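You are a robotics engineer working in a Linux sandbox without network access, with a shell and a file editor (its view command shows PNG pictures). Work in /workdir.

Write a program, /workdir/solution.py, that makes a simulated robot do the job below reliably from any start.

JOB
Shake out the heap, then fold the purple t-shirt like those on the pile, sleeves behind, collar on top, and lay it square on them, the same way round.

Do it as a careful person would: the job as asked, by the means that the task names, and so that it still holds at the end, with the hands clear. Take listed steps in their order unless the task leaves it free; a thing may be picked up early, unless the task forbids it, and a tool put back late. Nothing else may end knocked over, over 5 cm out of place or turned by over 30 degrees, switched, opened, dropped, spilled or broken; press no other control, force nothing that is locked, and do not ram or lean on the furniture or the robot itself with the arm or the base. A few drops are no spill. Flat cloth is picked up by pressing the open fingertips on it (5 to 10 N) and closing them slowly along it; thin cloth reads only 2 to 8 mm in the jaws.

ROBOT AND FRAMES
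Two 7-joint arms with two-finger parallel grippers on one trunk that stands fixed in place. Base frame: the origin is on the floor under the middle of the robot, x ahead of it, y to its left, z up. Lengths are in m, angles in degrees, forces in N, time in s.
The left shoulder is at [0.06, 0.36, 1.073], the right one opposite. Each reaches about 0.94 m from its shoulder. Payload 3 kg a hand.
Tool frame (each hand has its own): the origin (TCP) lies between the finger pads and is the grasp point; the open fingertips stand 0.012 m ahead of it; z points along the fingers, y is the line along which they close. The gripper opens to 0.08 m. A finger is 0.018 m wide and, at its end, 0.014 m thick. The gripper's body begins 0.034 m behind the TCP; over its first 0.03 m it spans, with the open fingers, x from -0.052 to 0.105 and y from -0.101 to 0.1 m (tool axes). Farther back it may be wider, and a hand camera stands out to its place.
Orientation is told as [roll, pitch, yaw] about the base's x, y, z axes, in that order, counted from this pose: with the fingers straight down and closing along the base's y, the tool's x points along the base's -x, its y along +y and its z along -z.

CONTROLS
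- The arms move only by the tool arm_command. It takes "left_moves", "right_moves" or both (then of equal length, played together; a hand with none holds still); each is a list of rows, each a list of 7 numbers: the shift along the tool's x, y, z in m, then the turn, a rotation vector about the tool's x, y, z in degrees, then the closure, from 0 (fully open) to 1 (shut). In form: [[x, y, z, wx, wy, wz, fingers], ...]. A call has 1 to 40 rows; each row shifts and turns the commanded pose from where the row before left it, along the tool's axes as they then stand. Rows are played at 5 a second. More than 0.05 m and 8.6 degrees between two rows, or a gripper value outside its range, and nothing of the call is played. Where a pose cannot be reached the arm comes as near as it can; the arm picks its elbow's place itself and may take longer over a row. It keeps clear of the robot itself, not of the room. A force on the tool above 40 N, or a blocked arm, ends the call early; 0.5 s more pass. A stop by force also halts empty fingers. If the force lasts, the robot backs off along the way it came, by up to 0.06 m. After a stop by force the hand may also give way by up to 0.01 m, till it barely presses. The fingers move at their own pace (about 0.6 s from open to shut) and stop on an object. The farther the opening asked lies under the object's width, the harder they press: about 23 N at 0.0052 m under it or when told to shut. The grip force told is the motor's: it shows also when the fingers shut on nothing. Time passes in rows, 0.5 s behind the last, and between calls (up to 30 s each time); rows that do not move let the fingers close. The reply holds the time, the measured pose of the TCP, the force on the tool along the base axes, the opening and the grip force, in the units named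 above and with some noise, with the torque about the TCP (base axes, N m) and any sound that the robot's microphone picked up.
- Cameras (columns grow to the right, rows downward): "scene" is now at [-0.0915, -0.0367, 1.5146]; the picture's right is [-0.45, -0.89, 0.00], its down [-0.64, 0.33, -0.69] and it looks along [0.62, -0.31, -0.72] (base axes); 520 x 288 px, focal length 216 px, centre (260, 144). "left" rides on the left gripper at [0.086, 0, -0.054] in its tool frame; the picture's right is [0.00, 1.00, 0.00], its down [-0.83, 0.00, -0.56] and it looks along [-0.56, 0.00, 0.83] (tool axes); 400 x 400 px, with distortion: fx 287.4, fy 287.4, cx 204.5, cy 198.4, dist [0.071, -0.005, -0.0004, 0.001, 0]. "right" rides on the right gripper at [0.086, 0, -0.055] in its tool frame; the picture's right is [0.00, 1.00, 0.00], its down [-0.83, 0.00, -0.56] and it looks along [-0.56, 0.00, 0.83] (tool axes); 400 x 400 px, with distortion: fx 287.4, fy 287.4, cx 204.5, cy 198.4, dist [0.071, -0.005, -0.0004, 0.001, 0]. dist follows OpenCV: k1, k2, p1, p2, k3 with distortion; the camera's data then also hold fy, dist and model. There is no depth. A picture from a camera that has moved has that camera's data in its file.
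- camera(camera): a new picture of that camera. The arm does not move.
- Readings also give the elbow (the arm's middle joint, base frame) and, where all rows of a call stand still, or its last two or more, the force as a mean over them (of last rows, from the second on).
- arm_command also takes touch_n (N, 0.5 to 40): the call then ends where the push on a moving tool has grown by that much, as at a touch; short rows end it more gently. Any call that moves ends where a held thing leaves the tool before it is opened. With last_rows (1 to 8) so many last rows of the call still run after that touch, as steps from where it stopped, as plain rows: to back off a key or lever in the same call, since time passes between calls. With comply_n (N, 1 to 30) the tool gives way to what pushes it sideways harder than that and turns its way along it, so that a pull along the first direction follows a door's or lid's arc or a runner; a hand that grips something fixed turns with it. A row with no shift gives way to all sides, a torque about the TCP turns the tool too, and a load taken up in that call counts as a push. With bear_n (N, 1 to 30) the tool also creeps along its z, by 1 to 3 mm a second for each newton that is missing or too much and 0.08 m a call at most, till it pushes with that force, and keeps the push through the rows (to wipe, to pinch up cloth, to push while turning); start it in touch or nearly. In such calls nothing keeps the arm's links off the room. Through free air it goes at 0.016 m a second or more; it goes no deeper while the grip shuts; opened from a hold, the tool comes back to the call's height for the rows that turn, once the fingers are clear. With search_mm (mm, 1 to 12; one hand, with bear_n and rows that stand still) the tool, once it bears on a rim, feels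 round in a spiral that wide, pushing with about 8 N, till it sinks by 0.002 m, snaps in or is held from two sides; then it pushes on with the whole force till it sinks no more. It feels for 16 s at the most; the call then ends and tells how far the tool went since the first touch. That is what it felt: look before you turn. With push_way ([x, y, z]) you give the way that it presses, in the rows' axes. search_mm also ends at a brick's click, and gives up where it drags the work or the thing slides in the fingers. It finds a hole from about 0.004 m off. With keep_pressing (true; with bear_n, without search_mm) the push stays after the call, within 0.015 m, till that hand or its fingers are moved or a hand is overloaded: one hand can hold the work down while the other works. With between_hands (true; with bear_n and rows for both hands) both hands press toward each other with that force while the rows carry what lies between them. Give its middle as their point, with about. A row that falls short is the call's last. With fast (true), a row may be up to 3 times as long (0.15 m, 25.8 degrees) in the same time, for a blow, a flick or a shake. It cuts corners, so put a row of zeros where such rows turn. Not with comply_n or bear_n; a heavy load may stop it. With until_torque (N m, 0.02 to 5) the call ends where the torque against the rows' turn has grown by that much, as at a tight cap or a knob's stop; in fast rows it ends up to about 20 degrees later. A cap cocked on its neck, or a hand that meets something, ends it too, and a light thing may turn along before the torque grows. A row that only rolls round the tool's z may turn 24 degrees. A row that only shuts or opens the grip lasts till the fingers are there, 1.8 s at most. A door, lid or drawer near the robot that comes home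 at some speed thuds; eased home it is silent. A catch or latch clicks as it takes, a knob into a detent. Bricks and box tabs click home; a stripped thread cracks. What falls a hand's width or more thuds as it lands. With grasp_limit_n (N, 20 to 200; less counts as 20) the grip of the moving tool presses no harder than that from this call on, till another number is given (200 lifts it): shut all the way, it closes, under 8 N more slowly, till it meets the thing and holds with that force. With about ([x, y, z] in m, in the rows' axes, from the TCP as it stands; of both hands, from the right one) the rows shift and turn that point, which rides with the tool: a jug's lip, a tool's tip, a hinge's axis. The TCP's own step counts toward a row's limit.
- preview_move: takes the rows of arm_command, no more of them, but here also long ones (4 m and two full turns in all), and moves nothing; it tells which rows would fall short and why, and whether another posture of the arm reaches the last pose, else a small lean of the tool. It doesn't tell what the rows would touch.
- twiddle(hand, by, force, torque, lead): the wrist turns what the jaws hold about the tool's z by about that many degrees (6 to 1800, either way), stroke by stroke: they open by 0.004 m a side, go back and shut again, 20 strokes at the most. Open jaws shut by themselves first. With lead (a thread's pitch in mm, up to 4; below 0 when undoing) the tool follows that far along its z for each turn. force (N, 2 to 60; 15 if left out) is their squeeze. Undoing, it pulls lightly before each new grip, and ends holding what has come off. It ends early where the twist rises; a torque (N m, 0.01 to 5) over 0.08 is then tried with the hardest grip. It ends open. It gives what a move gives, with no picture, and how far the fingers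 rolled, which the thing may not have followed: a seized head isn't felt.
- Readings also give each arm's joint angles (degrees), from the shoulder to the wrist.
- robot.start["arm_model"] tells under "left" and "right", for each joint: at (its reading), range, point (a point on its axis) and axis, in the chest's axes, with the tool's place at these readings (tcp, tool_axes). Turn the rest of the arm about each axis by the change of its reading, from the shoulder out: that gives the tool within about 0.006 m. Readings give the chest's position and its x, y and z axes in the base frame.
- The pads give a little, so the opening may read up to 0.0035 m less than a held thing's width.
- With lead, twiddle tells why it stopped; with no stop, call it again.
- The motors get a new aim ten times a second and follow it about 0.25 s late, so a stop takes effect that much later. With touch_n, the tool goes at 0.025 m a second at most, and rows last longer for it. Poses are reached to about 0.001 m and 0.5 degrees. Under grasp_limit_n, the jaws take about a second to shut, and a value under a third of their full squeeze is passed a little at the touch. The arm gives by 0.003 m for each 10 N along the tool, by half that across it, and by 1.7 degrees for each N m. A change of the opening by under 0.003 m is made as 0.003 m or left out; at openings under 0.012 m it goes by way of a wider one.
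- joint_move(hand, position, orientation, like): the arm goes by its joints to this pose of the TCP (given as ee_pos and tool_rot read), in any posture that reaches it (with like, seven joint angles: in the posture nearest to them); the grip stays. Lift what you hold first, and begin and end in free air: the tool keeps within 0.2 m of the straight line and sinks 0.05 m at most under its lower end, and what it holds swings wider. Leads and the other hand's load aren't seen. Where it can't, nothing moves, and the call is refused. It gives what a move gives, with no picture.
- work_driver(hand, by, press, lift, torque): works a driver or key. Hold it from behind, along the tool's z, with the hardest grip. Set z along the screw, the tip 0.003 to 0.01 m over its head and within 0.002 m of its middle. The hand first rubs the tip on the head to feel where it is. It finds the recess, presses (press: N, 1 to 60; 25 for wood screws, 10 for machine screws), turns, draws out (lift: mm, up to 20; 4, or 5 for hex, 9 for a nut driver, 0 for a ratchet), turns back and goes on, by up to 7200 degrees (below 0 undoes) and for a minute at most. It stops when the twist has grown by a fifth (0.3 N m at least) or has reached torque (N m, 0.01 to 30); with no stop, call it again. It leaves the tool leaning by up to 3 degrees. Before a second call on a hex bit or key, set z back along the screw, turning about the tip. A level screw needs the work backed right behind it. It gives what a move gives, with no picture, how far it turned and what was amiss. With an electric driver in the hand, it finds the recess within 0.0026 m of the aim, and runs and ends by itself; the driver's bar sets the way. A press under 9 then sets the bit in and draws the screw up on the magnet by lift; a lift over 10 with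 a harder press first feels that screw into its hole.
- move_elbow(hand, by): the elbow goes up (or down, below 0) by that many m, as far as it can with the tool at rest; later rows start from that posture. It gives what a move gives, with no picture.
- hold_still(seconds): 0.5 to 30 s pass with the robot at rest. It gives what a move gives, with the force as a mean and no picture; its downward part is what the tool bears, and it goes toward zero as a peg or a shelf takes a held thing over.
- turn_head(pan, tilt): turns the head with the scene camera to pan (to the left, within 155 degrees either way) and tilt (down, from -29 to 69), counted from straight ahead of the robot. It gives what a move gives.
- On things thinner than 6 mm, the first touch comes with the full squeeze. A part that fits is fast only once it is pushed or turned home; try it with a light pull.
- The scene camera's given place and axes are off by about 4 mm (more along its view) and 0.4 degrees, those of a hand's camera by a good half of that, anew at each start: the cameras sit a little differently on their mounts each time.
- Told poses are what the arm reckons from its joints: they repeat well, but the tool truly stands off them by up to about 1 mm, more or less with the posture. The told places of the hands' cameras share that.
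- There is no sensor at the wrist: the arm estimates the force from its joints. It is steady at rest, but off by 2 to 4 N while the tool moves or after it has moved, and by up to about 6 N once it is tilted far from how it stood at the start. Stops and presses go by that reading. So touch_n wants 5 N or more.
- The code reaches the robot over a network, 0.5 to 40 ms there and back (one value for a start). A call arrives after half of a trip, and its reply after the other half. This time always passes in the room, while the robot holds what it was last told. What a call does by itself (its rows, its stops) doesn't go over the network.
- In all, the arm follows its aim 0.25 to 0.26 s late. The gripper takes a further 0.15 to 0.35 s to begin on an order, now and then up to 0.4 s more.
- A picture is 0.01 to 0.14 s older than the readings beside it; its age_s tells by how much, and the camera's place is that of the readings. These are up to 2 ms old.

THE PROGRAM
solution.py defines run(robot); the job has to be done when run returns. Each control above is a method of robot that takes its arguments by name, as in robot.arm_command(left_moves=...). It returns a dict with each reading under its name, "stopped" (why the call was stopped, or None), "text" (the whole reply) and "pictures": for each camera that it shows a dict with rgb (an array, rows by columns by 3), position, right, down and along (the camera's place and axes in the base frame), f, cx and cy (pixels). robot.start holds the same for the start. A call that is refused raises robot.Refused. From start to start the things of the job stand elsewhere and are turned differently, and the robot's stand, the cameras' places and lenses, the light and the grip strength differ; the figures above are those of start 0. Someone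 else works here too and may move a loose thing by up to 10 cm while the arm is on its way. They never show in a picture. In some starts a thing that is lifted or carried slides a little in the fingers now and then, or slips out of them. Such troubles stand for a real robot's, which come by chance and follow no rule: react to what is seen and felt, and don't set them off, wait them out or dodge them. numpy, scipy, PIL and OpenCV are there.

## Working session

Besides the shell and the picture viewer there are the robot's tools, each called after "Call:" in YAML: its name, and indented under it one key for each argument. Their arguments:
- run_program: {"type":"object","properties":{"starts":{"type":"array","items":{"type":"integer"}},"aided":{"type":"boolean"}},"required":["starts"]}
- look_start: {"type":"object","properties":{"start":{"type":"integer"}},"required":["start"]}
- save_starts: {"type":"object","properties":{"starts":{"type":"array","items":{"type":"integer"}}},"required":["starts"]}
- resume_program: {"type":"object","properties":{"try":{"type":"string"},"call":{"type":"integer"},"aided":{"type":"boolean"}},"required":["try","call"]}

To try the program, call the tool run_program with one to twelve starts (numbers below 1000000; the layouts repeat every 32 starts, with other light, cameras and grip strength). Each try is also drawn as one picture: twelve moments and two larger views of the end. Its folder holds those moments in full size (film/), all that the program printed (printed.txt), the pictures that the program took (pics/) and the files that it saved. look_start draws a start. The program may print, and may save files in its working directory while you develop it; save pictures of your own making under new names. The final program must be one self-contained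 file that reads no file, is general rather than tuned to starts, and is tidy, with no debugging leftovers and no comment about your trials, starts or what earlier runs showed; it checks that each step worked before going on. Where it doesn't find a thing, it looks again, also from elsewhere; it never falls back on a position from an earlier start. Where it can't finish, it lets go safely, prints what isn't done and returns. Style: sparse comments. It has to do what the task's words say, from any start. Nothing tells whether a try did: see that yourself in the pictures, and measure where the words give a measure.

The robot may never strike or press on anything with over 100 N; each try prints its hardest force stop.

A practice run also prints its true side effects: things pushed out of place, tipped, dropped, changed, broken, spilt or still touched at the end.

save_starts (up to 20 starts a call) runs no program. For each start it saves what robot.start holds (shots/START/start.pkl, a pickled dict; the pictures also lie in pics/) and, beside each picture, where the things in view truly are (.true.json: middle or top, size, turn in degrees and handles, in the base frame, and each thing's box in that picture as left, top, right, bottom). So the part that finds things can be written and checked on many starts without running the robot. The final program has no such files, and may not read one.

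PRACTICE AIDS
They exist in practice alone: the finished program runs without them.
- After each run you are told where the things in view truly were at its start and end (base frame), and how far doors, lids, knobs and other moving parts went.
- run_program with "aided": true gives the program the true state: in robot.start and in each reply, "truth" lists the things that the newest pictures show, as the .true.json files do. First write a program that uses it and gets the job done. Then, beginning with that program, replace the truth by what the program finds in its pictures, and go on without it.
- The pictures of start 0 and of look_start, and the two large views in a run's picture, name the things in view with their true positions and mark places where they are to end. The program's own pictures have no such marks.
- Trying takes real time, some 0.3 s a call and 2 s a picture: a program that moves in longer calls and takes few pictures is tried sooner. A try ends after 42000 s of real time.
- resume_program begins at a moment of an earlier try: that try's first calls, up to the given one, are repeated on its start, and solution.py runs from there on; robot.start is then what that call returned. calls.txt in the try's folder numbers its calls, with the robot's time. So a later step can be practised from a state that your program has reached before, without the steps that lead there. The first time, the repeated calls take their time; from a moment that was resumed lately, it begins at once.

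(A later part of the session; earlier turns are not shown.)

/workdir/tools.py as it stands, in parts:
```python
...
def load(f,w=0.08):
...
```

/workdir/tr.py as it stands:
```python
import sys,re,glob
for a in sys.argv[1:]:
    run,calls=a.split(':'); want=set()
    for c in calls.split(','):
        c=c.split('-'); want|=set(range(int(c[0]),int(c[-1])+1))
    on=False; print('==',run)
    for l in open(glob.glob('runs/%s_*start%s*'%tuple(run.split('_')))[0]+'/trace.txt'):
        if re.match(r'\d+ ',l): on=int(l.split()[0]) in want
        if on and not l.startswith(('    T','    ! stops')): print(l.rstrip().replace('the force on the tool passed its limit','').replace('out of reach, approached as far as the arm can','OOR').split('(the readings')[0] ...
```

View /workdir/pics/m2.png

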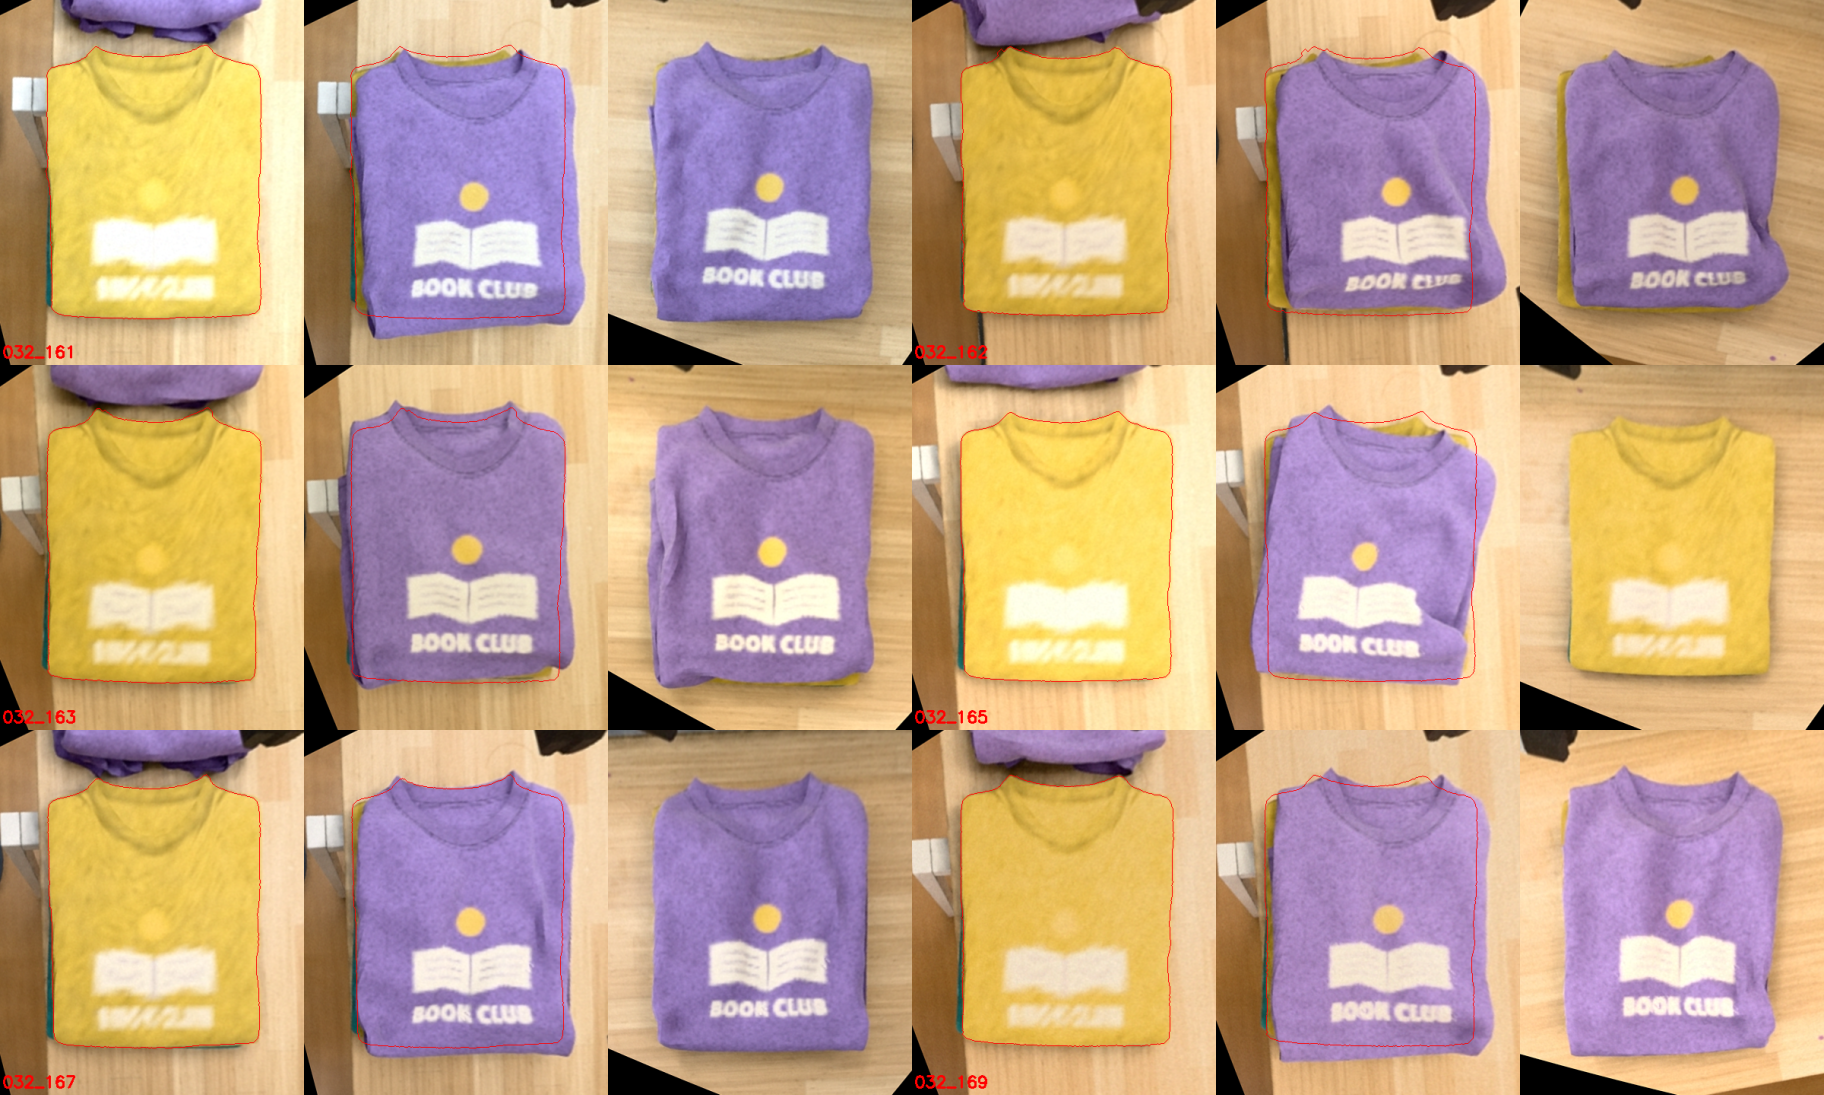

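View /workdir/pics/m.png

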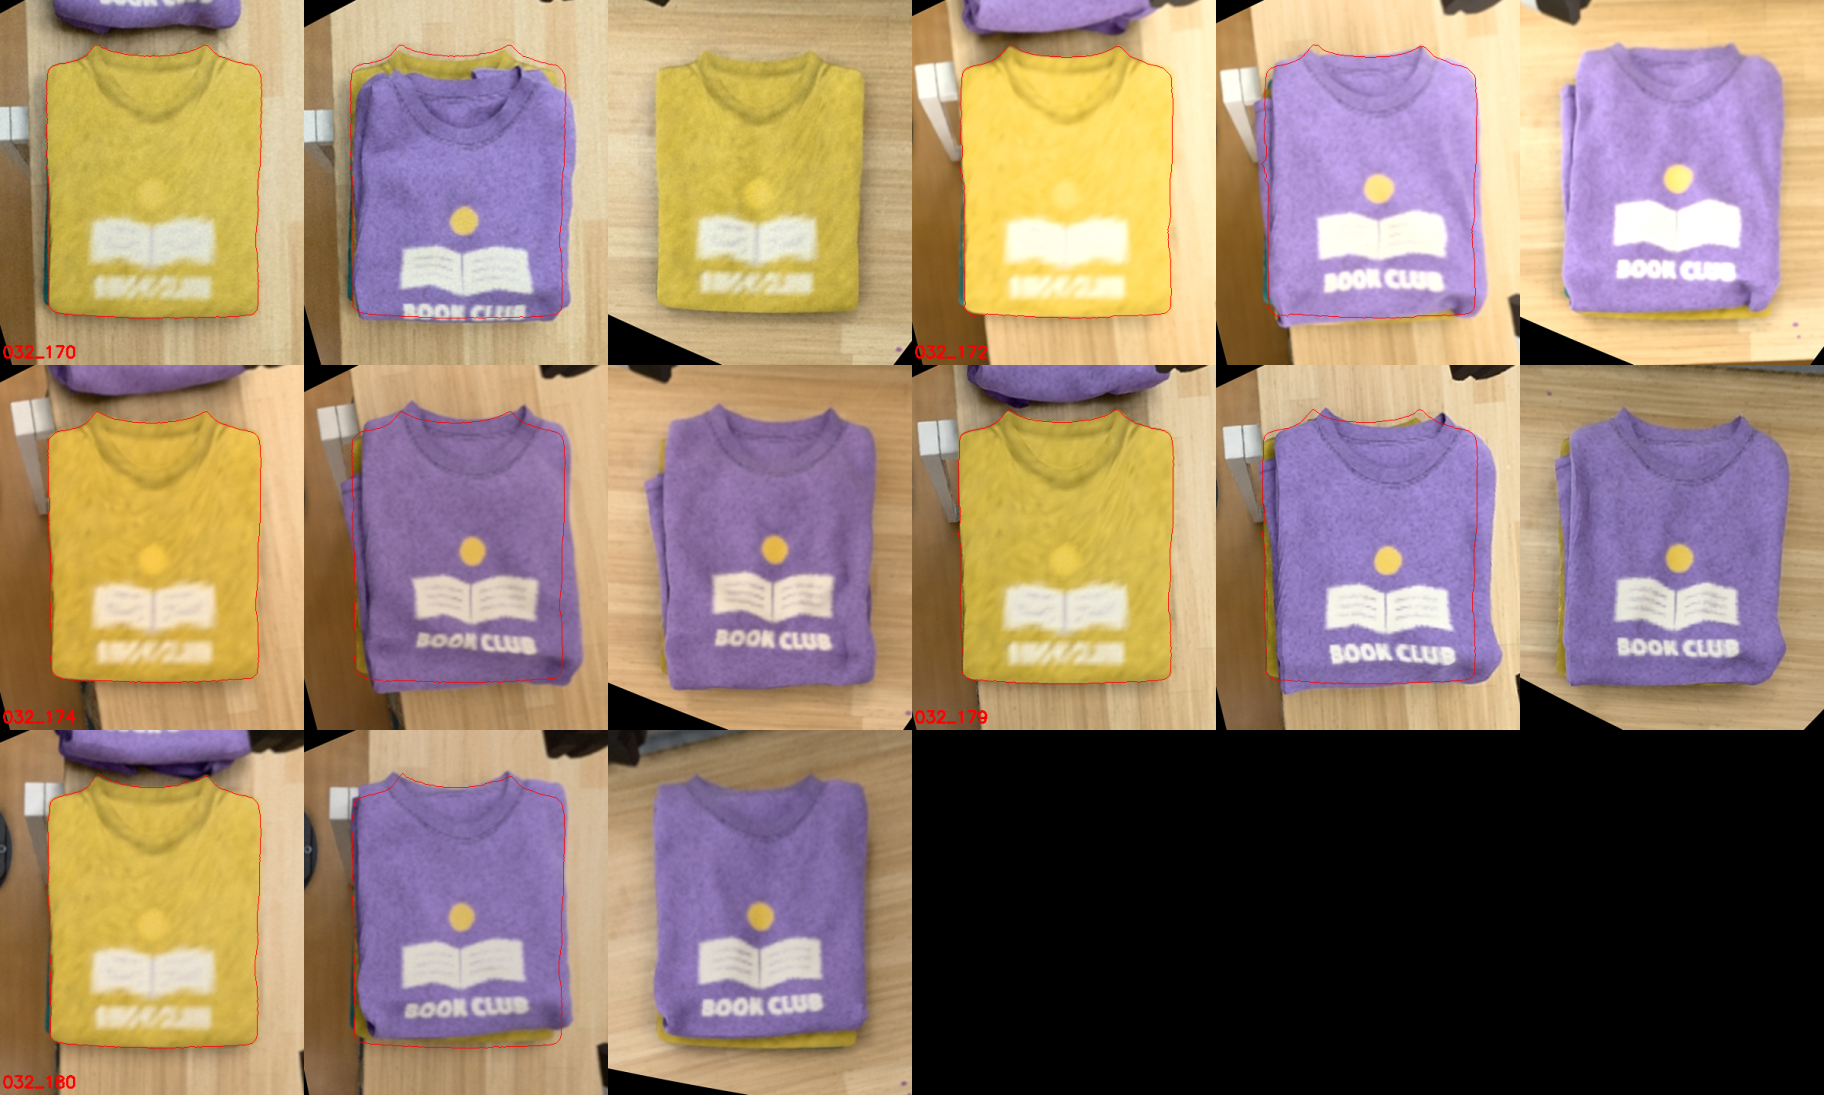

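```bash
cd /workdir && python3 tr.py 032_176:89-105 | cut -c1-420; python3 - <<'E'
import pickle,glob
s=pickle.load(open(glob.glob('/workdir/shots/*/start.pkl')[0],'rb'))
for h in ('left','right'):
    m=s['arm_model'][h]; print(h,[j['range'] for j in (m['joints'] if 'joints' in m else m)])
E
```

```text
== 032_176
89 174.7 look<glance<fold_across ['scene']
# drawn 0.3796 [-0.1378,0.1254] [-0.1556,0.1144]
90 179.1 fold_across<fold<persist 22:50:42
    l [0.4469,-0.2731,0.7941] [0,-24,-62] F [0.4,0.7,0.6] w 0.0048 28.8 e [0.22,0.11,1.22] q [57,49,2,97,1,10,-5]
    r [0.6851,-0.2893,0.7935] [-0,-24,69] F [-0.1,0.2,1.1] w 0.0026 29.3 e [0.31,-0.48,1.24] q [-37,47,40,115,-12,20,-66]
91 180.9 release<fold_across<fold 22:52:28
    l [0.4477,-0.2724,0.8732] [0,-24,-62] F [-0.3,0.7,0] w 0.0396 0.1 e [0.2,0.14,1.26] q [56,40,2,100,1,17,-4]
    r [0.6849,-0.2895,0.8725] [-0,-24,69] F [-2.3,1,1.8] w 0.0396 0.1 e [0.28,-0.48,1.29] q [-43,38,47,117,-8,27,-66]
92 183.9 overview<double_back<fold 22:53:10
    l [0.5308,0.0328,1.202] [-0,8,-1] F [-1.5,1,-1.2] w 0.0797 0.1 e [0.16,0.29,1.38] q [37,7,-4,89,5,91,31]
    r [0.5218,-0.3476,1.204] [0,8,-1] F [-0.5,-1.3,0.2] w 0.0797 0.0 e [0.08,-0.25,1.38] q [-64,-24,54,111,18,92,-14]
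93 183.9 look<view<overview ['left']
94 183.9 look<view<overview ['right']
# box Frame([0.5595,-0.176],-5.0) [0.2961,0.3413]
95 187.2 pinch<take_end<double_back 22:53:37
    l [0.4453,-0.01,0.7799] [0,-12,-62] F [-0.3,1.2,0] w 0.0396 0.1 e [0.22,0.2,1.31] q [44,28,3,135,22,5,-38]
    r [0.6982,-0.0414,0.7785] [-0,-18,67] F [-1.8,-0.4,0.6] w 0.0403 0.1 e [0.37,-0.36,1.18] q [-9,58,38,94,-38,28,-24]
96 190.4 grip<gather<pinch 22:56:59
    l [0.4474,-0.0109,0.7717] [0,-12,-62] F [1.3,1.1,5] w 0.0084 5.0 e [0.22,0.2,1.31] q [43,30,3,134,22,4,-38]
    r [0.6984,-0.0393,0.7716] [0,-18,67] F [-3.1,-0.2,4.9] w 0.0029 9.8 e [0.37,-0.36,1.18] q [-9,59,38,94,-38,28,-24]
# corners Frame([0.5644,-0.1638],-3.4) [[-0.1271,-0.1446],[0.1259,-0.1355]]
97 193.3 double_back<fold<persist 22:59:22
    l [0.4573,0.2154,0.9457] [-0,-30,-63] F [2.2,-1.2,-1.8] w 0.0038 27.1 e [0.04,0.25,1.38] q [-38,-23,57,156,76,41,-106]
    r [0.7092,0.18,0.9439] [-0,-30,66] F [-3.7,-0.8,3.2] w 0.0029 10.1 e [0.35,-0.24,1.17] q [11,61,43,66,-31,38,-18]
98 193.3 look<glance<double_back ['scene']
99 195.8 double_back<fold<persist 23:02:03
    l [0.4469,0.0201,0.7945] [0,-30,-63] F [1.9,1.7,1.9] w 0.0041 27.5 e [0.25,0.24,1.31] q [23,29,22,125,133,1,-156]
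    r [0.7008,0.0097,0.7947] [0,2,67] F [-2.3,0.7,0.6] w 0.0029 10.6 e [0.36,-0.27,1.16] q [8,62,33,72,-36,58,-20]
100 195.8 look<double_back<fold ['scene']
101 197.5 release<double_back<fold 23:03:49
    l [0.446,0.0201,0.8744] [0,-30,-63] F [-0.2,1.6,-1.1] w 0.0401 0.0 e [0.25,0.31,1.33] q [-6,27,54,127,124,-13,-151]
    r [0.7014,0.009,0.8742] [0,2,66] F [0,1,-0.9] w 0.0398 0.0 e [0.35,-0.28,1.2] q [6,54,36,73,-33,64,-21]
102 199.2 overview<see_doubled<stack 23:03:59
    l [0.4595,0.1016,0.976] [-5,-24,-53] F [0.1,2.4,-0.1] w 0.0499 0.0 e [0.23,0.39,1.35] q [-35,24,73,119,162,-33,-189]
    r [0.6555,-0.1415,1.001] [1,2,50] F [0.4,1.5,2.1] w 0.0499 0.1 e [0.26,-0.36,1.33] q [-16,25,41,101,-18,63,-18]
    ! left hand OOR: row 4 (row 4: joint 5, 6 at its end (1 is at the shoulder); short by 0.027 m and 7.0 degrees)
# TROUBLE the left hand fell short
103 200.4 overview<pick_up<open_out 23:04:00
    l [0.4591,0.1115,0.9831] [-5,-24,-52] F [0,1,-0.1] w 0.0799 0.0 e [0.22,0.39,1.35] q [-40,24,76,120,163,-33,-190]
    r [0.6561,-0.1874,1.032] [1,2,50] F [1.2,-0.1,0.6] w 0.0799 0.0 e [0.24,-0.37,1.35] q [-22,21,44,103,-16,65,-23]
    ! left hand OOR: row 1 (row 1: joint 5, 6 at its end (1 is at the shoulder); short by 0.041 m and 1.0 degrees)
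# TROUBLE the left hand fell short
104 201.3 overview<pick_up<open_out 23:04:01
    l [0.4594,0.1119,0.9837] [-5,-24,-52] F [-0.3,1.4,0.2] w 0.0799 0.1 e [0.22,0.39,1.36] q [-40,24,76,120,163,-33,-190]
    r [0.6413,-0.2132,1.051] [1,3,44] F [-1.1,-0.7,0.1] w 0.0799 0.0 e [0.21,-0.37,1.36] q [-26,15,44,106,-12,66,-22]
    ! left hand OOR: row 2 (row 2: joint 5, 6 at its end (1 is at the shoulder); short by 0.027 m and 6.0 degrees)
# TROUBLE the left hand fell short
105 202.4 overview<pick_up<open_out 23:04:03
    l [0.4585,0.112,0.9842] [-5,-24,-52] F [-0.9,1,-1.5] w 0.0799 0.1 e [0.22,0.39,1.36] q [-40,24,76,120,163,-33,-190]
    r [0.6221,-0.2461,1.075] [2,4,37] F [-0.5,0.1,0] w 0.0799 0.0 e [0.18,-0.36,1.38] q [-29,9,42,109,-6,69,-21]
    ! left hand OOR: row 2 (row 2: joint 5, 6 at its end (1 is at the shoulder); short by 0.039 m and 9.0 degrees)
# TROUBLE the left hand fell shortTraceback (most recent call last):
  File "<stdin>", line 4, in <module>
TypeError: string indices must be integers, not 'str'
```

View /workdir/runs/032_start176/film.png

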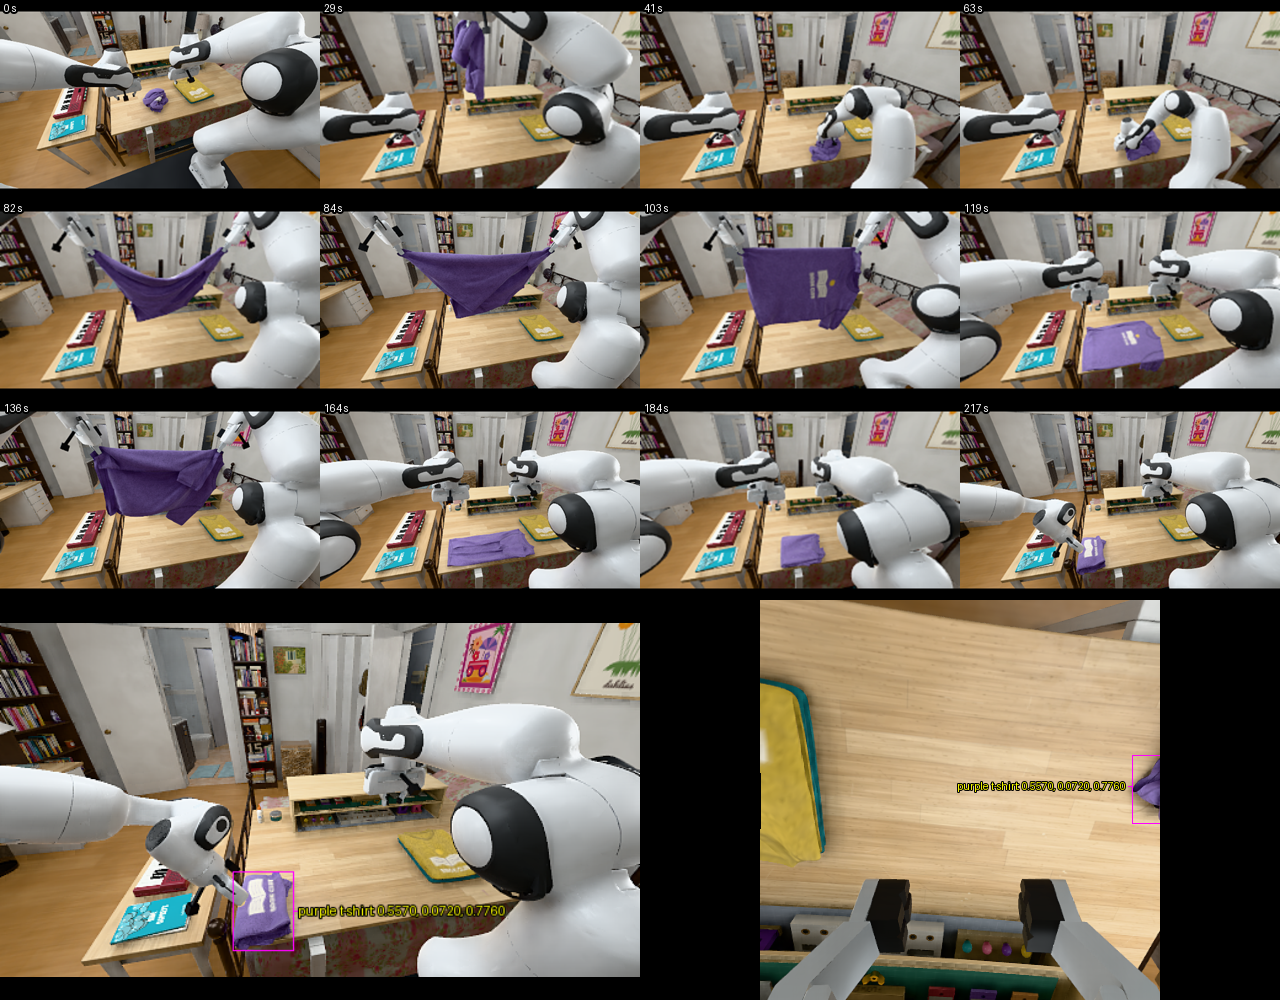

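```bash
cd /workdir && cat > t17.py <<'E'
import re,glob,sys,numpy as np
pat=r'\n(\d+) (\S+) (\S+)([^\n]*)\n    l (\S+) (\S+) F (\S+) w (\S+) (\S+) e (\S+) q (\S+)\n    r (\S+) (\S+) F (\S+) w (\S+) (\S+) e (\S+) q (\S+)((?:\n    ![^\n]*)*)'
def calls(run): return re.findall(pat,open(run+'/trace.txt').read())
if __name__=='__main__':
  for run in sorted(glob.glob('runs/029*')+glob.glob('runs/032*')):
    C=calls(run)
    print(run[5:],' '.join(c[10] for c in C if c[2].startswith('double_back')), '| stack', ' '.join(c[10] for c in C if c[2].startswith('pinch<take_end<stack')))
  print()
  for run in sorted(glob.glob('runs/02[789]*')+glob.glob('runs/032*')):
    for c in calls(run):
        for h,q,p in (('l',c[10],c[4]+c[5]),('r',c[17],c[11]+c[12])):
            if abs(eval(q)[4])>70: print(run[5:],c[0],c[2],h,p,q)
  print()
  for run in sorted(glob.glob('runs/029*')+glob.glob('runs/032*')):
    for c in calls(run):
        m=[l for l in c[18].split('\n') if l and 'stops so far' not in l]
        if 'OOR' in c[18] or len(c[3])>12 and 'touch' not in c[3]: print(run[5:],c[0],c[2],c[3][10:110],' '.join(x.strip()[:150] for x in m))
E
python3 t17.py; python3 - <<'E'
import pickle,glob
s=pickle.load(open(glob.glob('/workdir/shots/*/start.pkl')[0],'rb'))
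print(s['arm_model']['left']['range'],s['arm_model']['right']['range'])
E
```

```text
029_start128 [-77,14,100,152,40,11,-83] [26,34,19,131,25,-4,-50] | stack [30,37,12,122,-13,11,-13]
029_start132 [-42,-16,63,151,75,33,-102] [19,30,23,136,30,-6,-53] | stack [36,31,5,128,10,10,-31] [36,32,5,128,10,10,-31]
029_start134 [-99,24,112,166,-3,4,-48] [25,31,21,140,20,-10,-40] | stack [42,32,4,130,2,6,-14]
029_start136 [-99,19,119,160,26,7,-68] [21,31,23,137,29,-8,-50] | stack [38,32,5,129,11,9,-33] [38,32,5,129,11,8,-33]
029_start139 [-103,19,125,163,32,5,-70] [21,31,25,138,38,-10,-57] | stack [28,30,11,133,-6,6,-19]
029_start141 [-88,27,96,160,-31,6,-24] [22,31,15,137,-11,-8,-15] | stack [34,32,7,130,2,7,-20]
029_start143 [-56,29,74,140,-7,16,-55] [9,39,27,126,-13,2,-32] | stack [33,38,7,118,10,15,-44] [34,39,7,117,9,14,-43]
029_start145  | stack 
029_start146 [-34,2,57,145,58,23,-99] [18,34,23,132,27,-2,-60] | stack [38,33,5,128,8,8,-26]
029_start149 [-35,-22,59,156,78,36,-102] [16,29,29,140,40,-8,-63] | stack [37,27,6,136,14,6,-34]
029_start150 [-82,28,94,154,-14,12,-46] [15,32,23,136,-8,-4,-28] | stack [44,32,0,126,20,11,-40] [44,33,1,126,21,10,-40]
029_start152 [-32,-9,52,150,66,31,-104] [14,30,28,138,35,-5,-66] | stack [34,29,6,133,17,8,-43]
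032_start161 [-100,26,111,163,-8,7,-44] [4,36,37,143,16,-22,-47] | stack [37,29,4,132,8,8,-25]
032_start162 [-87,27,99,159,-23,7,-32] [12,36,28,140,3,-19,-34] | stack [41,34,5,124,1,10,-14]
032_start163 [-16,-2,35,146,59,27,-101] [-7,47,54,127,73,-18,-117] | stack [35,31,7,130,14,9,-42]
032_start165 [-89,30,96,158,-20,11,-42] [1,37,33,143,0,-19,-40] | stack [42,32,1,130,13,7,-25]
032_start167 [-97,19,116,160,29,6,-70] [-0,42,45,138,38,-23,-69] | stack [33,32,7,131,-1,6,-17]
032_start169 [-79,26,90,152,-3,12,-57] [0,40,35,137,6,-14,-49] | stack [33,33,6,127,12,10,-40]
032_start170 [-22,-3,42,147,61,26,-99] [-7,47,53,128,66,-18,-109] | stack [36,33,5,127,7,10,-26]
032_start172 [-97,21,115,162,13,5,-55] [4,39,39,139,28,-21,-56] | stack [-97,-41,144,121,66,24,-58]
032_start174 [-85,21,96,161,-39,-0,-8] [21,36,20,139,5,-22,-25] | stack [-96,-42,144,123,71,24,-64]
032_start176 [-38,-23,57,156,76,41,-106] [23,29,22,125,133,1,-156] | stack 
032_start179 [-89,29,95,161,-47,6,-10] [18,35,20,142,-4,-23,-22] | stack [9,38,28,125,-52,15,22]
032_start180 [28,-16,6,164,73,13,-91] [52,30,-1,124,140,4,-145] | stack [28,32,13,131,-28,7,10]

027_start84 81 pinch<take_corner<open_out r [0.498,0.0195,0.7596][-0,0,15] [164,-63,-121,113,-73,53,68]
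027_start84 82 grip<pinch<take_corner r [0.4974,0.0199,0.7528][0,-0,15] [164,-64,-122,112,-73,52,68]
027_start87 91 pinch<take_shoulder<open_out r [0.7541,-0.2014,0.7577][0,-0,115] [151,-79,-117,79,-73,66,-72]
027_start87 92 grip<pinch<take_shoulder r [0.7548,-0.2009,0.7551][0,-0,115] [151,-79,-117,78,-73,66,-72]
028_start101 83 pinch<take_corner<open_out r [0.5151,-0.2668,0.7543][-0,0,-22] [-107,-46,128,135,72,37,-14]
028_start101 84 grip<gather<pinch r [0.5155,-0.2669,0.753][-0,-0,-23] [-107,-47,128,135,73,36,-14]
028_start106 244 double_back<fold<persist l [0.4975,0.1896,0.9342][-0,-30,-64] [-54,-13,74,148,74,34,-106]
028_start121 127 fold_across<fold<persist l [0.4204,-0.3483,0.7835][0,-24,-67] [-85,-71,136,74,71,35,-39]
028_start121 133 pinch<take_end<double_back r [0.685,-0.1147,0.77][0,-18,62] [-124,-54,140,101,75,41,-90]
028_start121 134 grip<gather<pinch r [0.6843,-0.1132,0.7649][0,-18,62] [-124,-55,141,100,76,40,-90]
028_start121 135 double_back<fold<persist l [0.487,0.1503,0.9349][-1,-30,-68] [-51,-11,76,148,72,32,-103]
028_start121 137 double_back<fold<persist r [0.6947,-0.065,0.7881][0,-22,62] [-123,-54,142,97,77,40,-88]
028_start121 199 push<slide_pile<return_pile r [0.3285,-0.3836,0.9022][0,-3,-15] [-62,-98,83,174,87,97,-40]
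028_start121 200 push<slide_pile<return_pile r [0.3276,-0.3812,0.9021][1,-3,-15] [-62,-98,83,174,87,97,-40]
028_start121 201 tidy<persist r [0.3278,-0.3813,0.9021][1,-3,-15] [-62,-98,83,174,87,97,-40]
028_start121 209 push<slide_pile<return_pile r [0.3286,-0.3814,0.903][1,-4,-13] [-61,-99,83,174,87,97,-41]
028_start121 210 push<slide_pile<return_pile r [0.3278,-0.3789,0.9029][1,-4,-13] [-61,-99,83,174,87,97,-41]
028_start121 211 tidy<persist r [0.328,-0.3789,0.9029][1,-4,-13] [-61,-99,83,174,87,97,-41]
028_start121 215 push<slide_pile<return_pile r [0.3275,-0.3819,0.902][0,-3,-14] [-61,-99,83,174,87,97,-41]
028_start121 216 push<slide_pile<return_pile r [0.3267,-0.3799,0.903][0,-3,-13] [-61,-99,83,174,87,97,-41]
029_start132 141 fold_across<fold<persist l [0.4977,-0.2921,0.7933][0,-24,-57] [-90,-69,134,78,72,34,-38]
029_start132 149 double_back<fold<persist l [0.4848,0.195,0.9454][0,-30,-60] [-42,-16,63,151,75,33,-102]
029_start139 154 fold_across<fold<persist l [0.4693,-0.2651,0.7828][-0,-24,-60] [-83,-68,132,88,81,35,-47]
029_start139 155 release<fold_across<fold l [0.47,-0.2661,0.8624][-0,-24,-60] [-80,-60,127,92,74,39,-44]
029_start149 304 fold_across<fold<persist l [0.4497,-0.2997,0.7932][-0,-24,-62] [-86,-65,138,84,71,32,-42]
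029_start149 312 double_back<fold<persist l [0.4566,0.1951,0.9448][0,-30,-61] [-35,-22,59,156,78,36,-102]
032_start163 163 fold_across<fold<persist l [0.4515,-0.3148,0.7844][0,-24,-65] [-86,-70,134,79,76,35,-45]
032_start163 164 release<fold_across<fold l [0.4518,-0.3146,0.8638][0,-24,-65] [-82,-62,129,83,71,40,-43]
032_start163 173 double_back<fold<persist l [0.4869,0.0068,0.7865][0,-30,-69] [-7,47,54,127,73,-18,-117]
032_start170 134 fold_across<fold<persist l [0.4809,-0.3083,0.7845][-0,-24,-61] [-90,-70,136,76,71,35,-39]
032_start174 158 pinch<take_end<stack l [0.4787,-0.0183,0.7701][0,-12,-56] [-96,-42,144,123,71,24,-64]
032_start176 97 double_back<fold<persist l [0.4573,0.2154,0.9457][-0,-30,-63] [-38,-23,57,156,76,41,-106]
032_start176 99 double_back<fold<persist l [0.4469,0.0201,0.7945][0,-30,-63] [23,29,22,125,133,1,-156]
032_start176 101 release<double_back<fold l [0.446,0.0201,0.8744][0,-30,-63] [-6,27,54,127,124,-13,-151]
032_start176 102 overview<see_doubled<stack l [0.4595,0.1016,0.976][-5,-24,-53] [-35,24,73,119,162,-33,-189]
032_start176 103 overview<pick_up<open_out l [0.4591,0.1115,0.9831][-5,-24,-52] [-40,24,76,120,163,-33,-190]
032_start176 104 overview<pick_up<open_out l [0.4594,0.1119,0.9837][-5,-24,-52] [-40,24,76,120,163,-33,-190]
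032_start176 105 overview<pick_up<open_out l [0.4585,0.112,0.9842][-5,-24,-52] [-40,24,76,120,163,-33,-190]
032_start176 106 overview<pick_up<open_out l [0.4588,0.1116,0.9839][-5,-24,-52] [-40,24,76,120,163,-33,-190]
032_start176 107 overview<pick_up<open_out l [0.4588,0.1117,0.9839][-5,-24,-52] [-40,24,76,120,163,-33,-190]
032_start176 108 overview<pick_up<open_out l [0.459,0.1119,0.9839][-5,-24,-52] [-40,24,76,120,163,-33,-190]
032_start176 109 overview<pick_up<open_out l [0.4588,0.1119,0.9839][-5,-24,-52] [-40,24,76,120,163,-33,-190]
032_start176 110 overview<pick_up<open_out l [0.4589,0.1117,0.9839][-5,-24,-52] [-40,24,76,120,163,-33,-190]
032_start176 111 overview<pick_up<open_out l [0.4589,0.1118,0.9839][-5,-24,-52] [-40,24,76,120,163,-33,-190]
032_start176 112 overview<pick_up<open_out l [0.4585,0.1115,0.984][-5,-24,-52] [-40,24,76,120,162,-33,-190]
032_start176 113 overview<pick_up<open_out l [0.4588,0.1117,0.9839][-5,-24,-52] [-40,24,76,120,162,-33,-190]
032_start176 114 overview<pick_up<open_out l [0.4587,0.1118,0.984][-5,-24,-52] [-40,24,76,120,162,-33,-190]
032_start176 115 overview<pick_up<open_out l [0.4588,0.1118,0.9839][-5,-24,-52] [-40,24,76,120,162,-33,-190]
032_start176 116 tidy<persist l [0.4584,0.1148,0.986][-5,-24,-52] [-42,24,77,121,163,-33,-191]
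032_start176 117 tidy<persist l [0.4575,0.1172,0.9877][-4,-25,-52] [-43,22,78,121,163,-33,-190]
032_start176 118 tidy<persist l [0.4571,0.1205,0.9883][-4,-25,-52] [-44,22,79,122,163,-33,-191]
032_start176 119 release l [0.4556,0.1211,0.9982][-3,-25,-52] [-48,21,82,122,164,-33,-191]
032_start180 121 double_back<fold<persist l [0.4102,0.1751,0.9347][-0,-30,-56] [28,-16,6,164,73,13,-91]
032_start180 123 double_back<fold<persist l [0.4234,-0.0124,0.7854][0,-30,-57] [52,30,-1,124,140,4,-145]
032_start180 125 release<double_back<fold l [0.4228,-0.0128,0.8653][0,-30,-57] [31,20,24,129,122,-6,-129]

029_start128 4 survey<persist stopped in row 19 (left hand): the force on the tool changed by as much as was asked; the commanded  
029_start128 177 drag<fetch_pile<stack stopped in row 8 (right hand): the force on the tool changed by as much as was asked; the commanded  
029_start128 188 drag<fetch_pile<stack stopped in row 7 (right hand): the force on the tool changed by as much as was asked; the commanded  
029_start132 4 survey<persist stopped in row 14 (left hand): the force on the tool changed by as much as was asked; the commanded  
029_start132 162 drag<fetch_pile<stack stopped in row 9 (right hand): the force on the tool changed by as much as was asked; the commanded  
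029_start132 172 drag<fetch_pile<stack stopped in row 7 (right hand): the force on the tool changed by as much as was asked; the commanded  
029_start132 258 drag<return_pile<tidy stopped in row 7 (right hand): the force on the tool changed by as much as was asked; the commanded  
029_start134 4 survey<persist stopped in row 18 (left hand): the force on the tool changed by as much as was asked; the commanded  
029_start134 166 drag<fetch_pile<stack stopped in row 7 (right hand): the force on the tool changed by as much as was asked; the commanded  
029_start134 177 drag<fetch_pile<stack stopped in row 8 (right hand): the force on the tool changed by as much as was asked; the commanded  
029_start136 4 survey<persist stopped in row 17 (left hand): the force on the tool changed by as much as was asked; the commanded  
029_start136 149 drag<fetch_pile<stack stopped in row 7 (right hand): the force on the tool changed by as much as was asked; the commanded  
029_start136 160 drag<fetch_pile<stack stopped in row 8 (right hand): the force on the tool changed by as much as was asked; the commanded  
029_start136 248 drag<return_pile<tidy stopped in row 5 (right hand): the force on the tool changed by as much as was asked; the commanded  
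029_start139 4 survey<persist stopped in row 17 (left hand): the force on the tool changed by as much as was asked; the commanded  
029_start139 16 overview<pick_up<open_out stopped in row 3 (right hand): the held thing left the tool; the commanded pose is now the measured  
029_start139 77 grip<gather<pinch stopped in row 6 (left hand): the force on the tool passed its limit at 40 N (the readings are from  
029_start139 174 drag<fetch_pile<stack stopped in row 7 (right hand): the force on the tool changed by as much as was asked; the commanded  
029_start139 184 drag<fetch_pile<stack stopped in row 7 (right hand): the force on the tool changed by as much as was asked; the commanded  
029_start141 4 survey<persist stopped in row 17 (left hand): the force on the tool changed by as much as was asked; the commanded  
029_start141 139 drag<fetch_pile<stack stopped in row 6 (right hand): the force on the tool changed by as much as was asked; the commanded  
029_start141 149 drag<fetch_pile<stack stopped in row 6 (right hand): the force on the tool changed by as much as was asked; the commanded  
029_start143 4 survey<persist stopped in row 19 (left hand): the force on the tool changed by as much as was asked; the commanded  
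029_start143 105 take_tail<hang_by_tails<open_out stopped in row 13 (right hand): the held thing left the tool; the commanded pose is now the measured 
029_start143 326 drag<fetch_pile<stack stopped in row 8 (right hand): the force on the tool changed by as much as was asked; the commanded  
029_start143 337 drag<fetch_pile<stack stopped in row 8 (right hand): the force on the tool changed by as much as was asked; the commanded  
029_start145 4 survey<persist stopped in row 16 (left hand): the force on the tool changed by as much as was asked; the commanded  
029_start145 281 drag<return_pile<tidy stopped in row 8 (right hand): the force on the tool changed by as much as was asked; the commanded  
029_start146 4 survey<persist stopped in row 19 (left hand): the force on the tool changed by as much as was asked; the commanded  
029_start146 264 drag<fetch_pile<stack stopped in row 8 (right hand): the force on the tool changed by as much as was asked; the commanded  
029_start146 275 drag<fetch_pile<stack stopped in row 7 (right hand): the force on the tool changed by as much as was asked; the commanded  
029_start149 4 survey<persist stopped in row 12 (left hand): the force on the tool changed by as much as was asked; the commanded  
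029_start149 325 drag<fetch_pile<stack stopped in row 7 (right hand): the force on the tool changed by as much as was asked; the commanded  
029_start149 336 drag<fetch_pile<stack stopped in row 6 (right hand): the force on the tool changed by as much as was asked; the commanded  
029_start150 4 survey<persist stopped in row 16 (left hand): the force on the tool changed by as much as was asked; the commanded  
029_start150 236 drag<fetch_pile<stack stopped in row 7 (right hand): the force on the tool changed by as much as was asked; the commanded  
029_start150 247 drag<fetch_pile<stack stopped in row 7 (right hand): the force on the tool changed by as much as was asked; the commanded  
029_start152 4 survey<persist stopped in row 15 (left hand): the force on the tool changed by as much as was asked; the commanded  
029_start152 161 drag<fetch_pile<stack stopped in row 7 (right hand): the force on the tool changed by as much as was asked; the commanded  
029_start152 174 drag<fetch_pile<stack stopped in row 7 (right hand): the force on the tool changed by as much as was asked; the commanded  
032_start161 4 survey<persist stopped in row 13 (left hand): the force on the tool changed by as much as was asked; the commanded  
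032_start161 114 drag<fetch_pile<stack stopped in row 8 (right hand): the force on the tool changed by as much as was asked; the commanded  
032_start161 124 drag<fetch_pile<stack stopped in row 7 (right hand): the force on the tool changed by as much as was asked; the commanded  
032_start162 4 survey<persist stopped in row 16 (left hand): the force on the tool changed by as much as was asked; the commanded  
032_start162 228 drag<fetch_pile<stack stopped in row 7 (right hand): the force on the tool changed by as much as was asked; the commanded  
032_start162 238 drag<fetch_pile<stack stopped in row 7 (right hand): the force on the tool changed by as much as was asked; the commanded  
032_start162 268 push<slide_pile<return_pile stopped in row 33 (right hand): the force on the tool passed its limit at 40 N (the readings are fro 
032_start163 4 survey<persist stopped in row 17 (left hand): the force on the tool changed by as much as was asked; the commanded  
032_start163 184 drag<fetch_pile<stack stopped in row 7 (right hand): the force on the tool changed by as much as was asked; the commanded  
032_start163 194 drag<fetch_pile<stack stopped in row 8 (right hand): the force on the tool changed by as much as was asked; the commanded  
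032_start165 4 survey<persist stopped in row 18 (left hand): the force on the tool changed by as much as was asked; the commanded  
032_start165 144 drag<fetch_pile<stack stopped in row 5 (right hand): the force on the tool changed by as much as was asked; the commanded  
032_start165 154 drag<fetch_pile<stack stopped in row 7 (right hand): the force on the tool changed by as much as was asked; the commanded  
032_start165 254 drag<return_pile<tidy stopped in row 9 (right hand): the force on the tool changed by as much as was asked; the commanded  
032_start167 4 survey<persist stopped in row 18 (left hand): the force on the tool changed by as much as was asked; the commanded  
032_start167 139 drag<fetch_pile<stack stopped in row 7 (right hand): the force on the tool changed by as much as was asked; the commanded  
032_start167 149 drag<fetch_pile<stack stopped in row 9 (right hand): the force on the tool changed by as much as was asked; the commanded  
032_start169 4 survey<persist stopped in row 19 (left hand): the force on the tool changed by as much as was asked; the commanded  
032_start169 141 drag<fetch_pile<stack stopped in row 7 (right hand): the force on the tool changed by as much as was asked; the commanded  
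032_start169 155 drag<fetch_pile<stack stopped in row 8 (right hand): the force on the tool changed by as much as was asked; the commanded  
032_start170 4 survey<persist stopped in row 15 (left hand): the force on the tool changed by as much as was asked; the commanded  
032_start170 155 drag<fetch_pile<stack stopped in row 7 (right hand): the force on the tool changed by as much as was asked; the commanded  
032_start170 160 push<fetch_pile<stack stopped in row 22 (right hand): the force on the tool passed its limit at 40 N (the readings are fro 
032_start170 165 drag<fetch_pile<stack stopped in row 8 (right hand): the force on the tool changed by as much as was asked; the commanded  
032_start170 175 drag<fetch_pile<stack stopped in row 8 (right hand): the force on the tool changed by as much as was asked; the commanded  
032_start170 260 drag<return_pile<tidy stopped in row 7 (right hand): the force on the tool changed by as much as was asked; the commanded  
032_start172 4 survey<persist stopped in row 16 (left hand): the force on the tool changed by as much as was asked; the commanded  
032_start172 105 drag<fetch_pile<stack stopped in row 8 (right hand): the force on the tool changed by as much as was asked; the commanded  
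032_start172 115 drag<fetch_pile<stack stopped in row 6 (right hand): the force on the tool changed by as much as was asked; the commanded  
032_start174 4 survey<persist stopped in row 19 (left hand): the force on the tool changed by as much as was asked; the commanded  
032_start174 122 drag<fetch_pile<stack stopped in row 7 (right hand): the force on the tool changed by as much as was asked; the commanded  
032_start174 127 push<fetch_pile<stack stopped in row 30 (right hand): the force on the tool passed its limit at 40 N (the readings are fro 
032_start174 132 drag<fetch_pile<stack stopped in row 6 (right hand): the force on the tool changed by as much as was asked; the commanded  
032_start174 142 drag<fetch_pile<stack stopped in row 7 (right hand): the force on the tool changed by as much as was asked; the commanded  
032_start176 4 survey<persist stopped in row 12 (left hand): the force on the tool changed by as much as was asked; the commanded  
032_start179 4 survey<persist stopped in row 18 (left hand): the force on the tool changed by as much as was asked; the commanded  
032_start179 131 drag<fetch_pile<stack stopped in row 8 (right hand): the force on the tool changed by as much as was asked; the commanded  
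032_start179 136 push<fetch_pile<stack stopped in row 30 (right hand): the force on the tool passed its limit at 40 N (the readings are fro 
032_start179 141 drag<fetch_pile<stack stopped in row 8 (right hand): the force on the tool changed by as much as was asked; the commanded  
032_start179 151 drag<fetch_pile<stack stopped in row 8 (right hand): the force on the tool changed by as much as was asked; the commanded  
032_start180 4 survey<persist stopped in row 17 (left hand): the force on the tool changed by as much as was asked; the commanded  
032_start180 134 drag<fetch_pile<stack stopped in row 7 (right hand): the force on the tool changed by as much as was asked; the commanded  
032_start180 144 drag<fetch_pile<stack stopped in row 8 (right hand): the force on the tool changed by as much as was asked; the commanded  
[[-164.0, 164.0], [-99.0, 99.0], [-164.0, 164.0], [6.0, 174.0], [-164.0, 164.0], [-33.0, 179.0], [-209.0, 119.0]] [[-164.0, 164.0], [-99.0, 99.0], [-164.0, 164.0], [6.0, 174.0], [-164.0, 164.0], [-33.0, 179.0], [-209.0, 119.0]]
```

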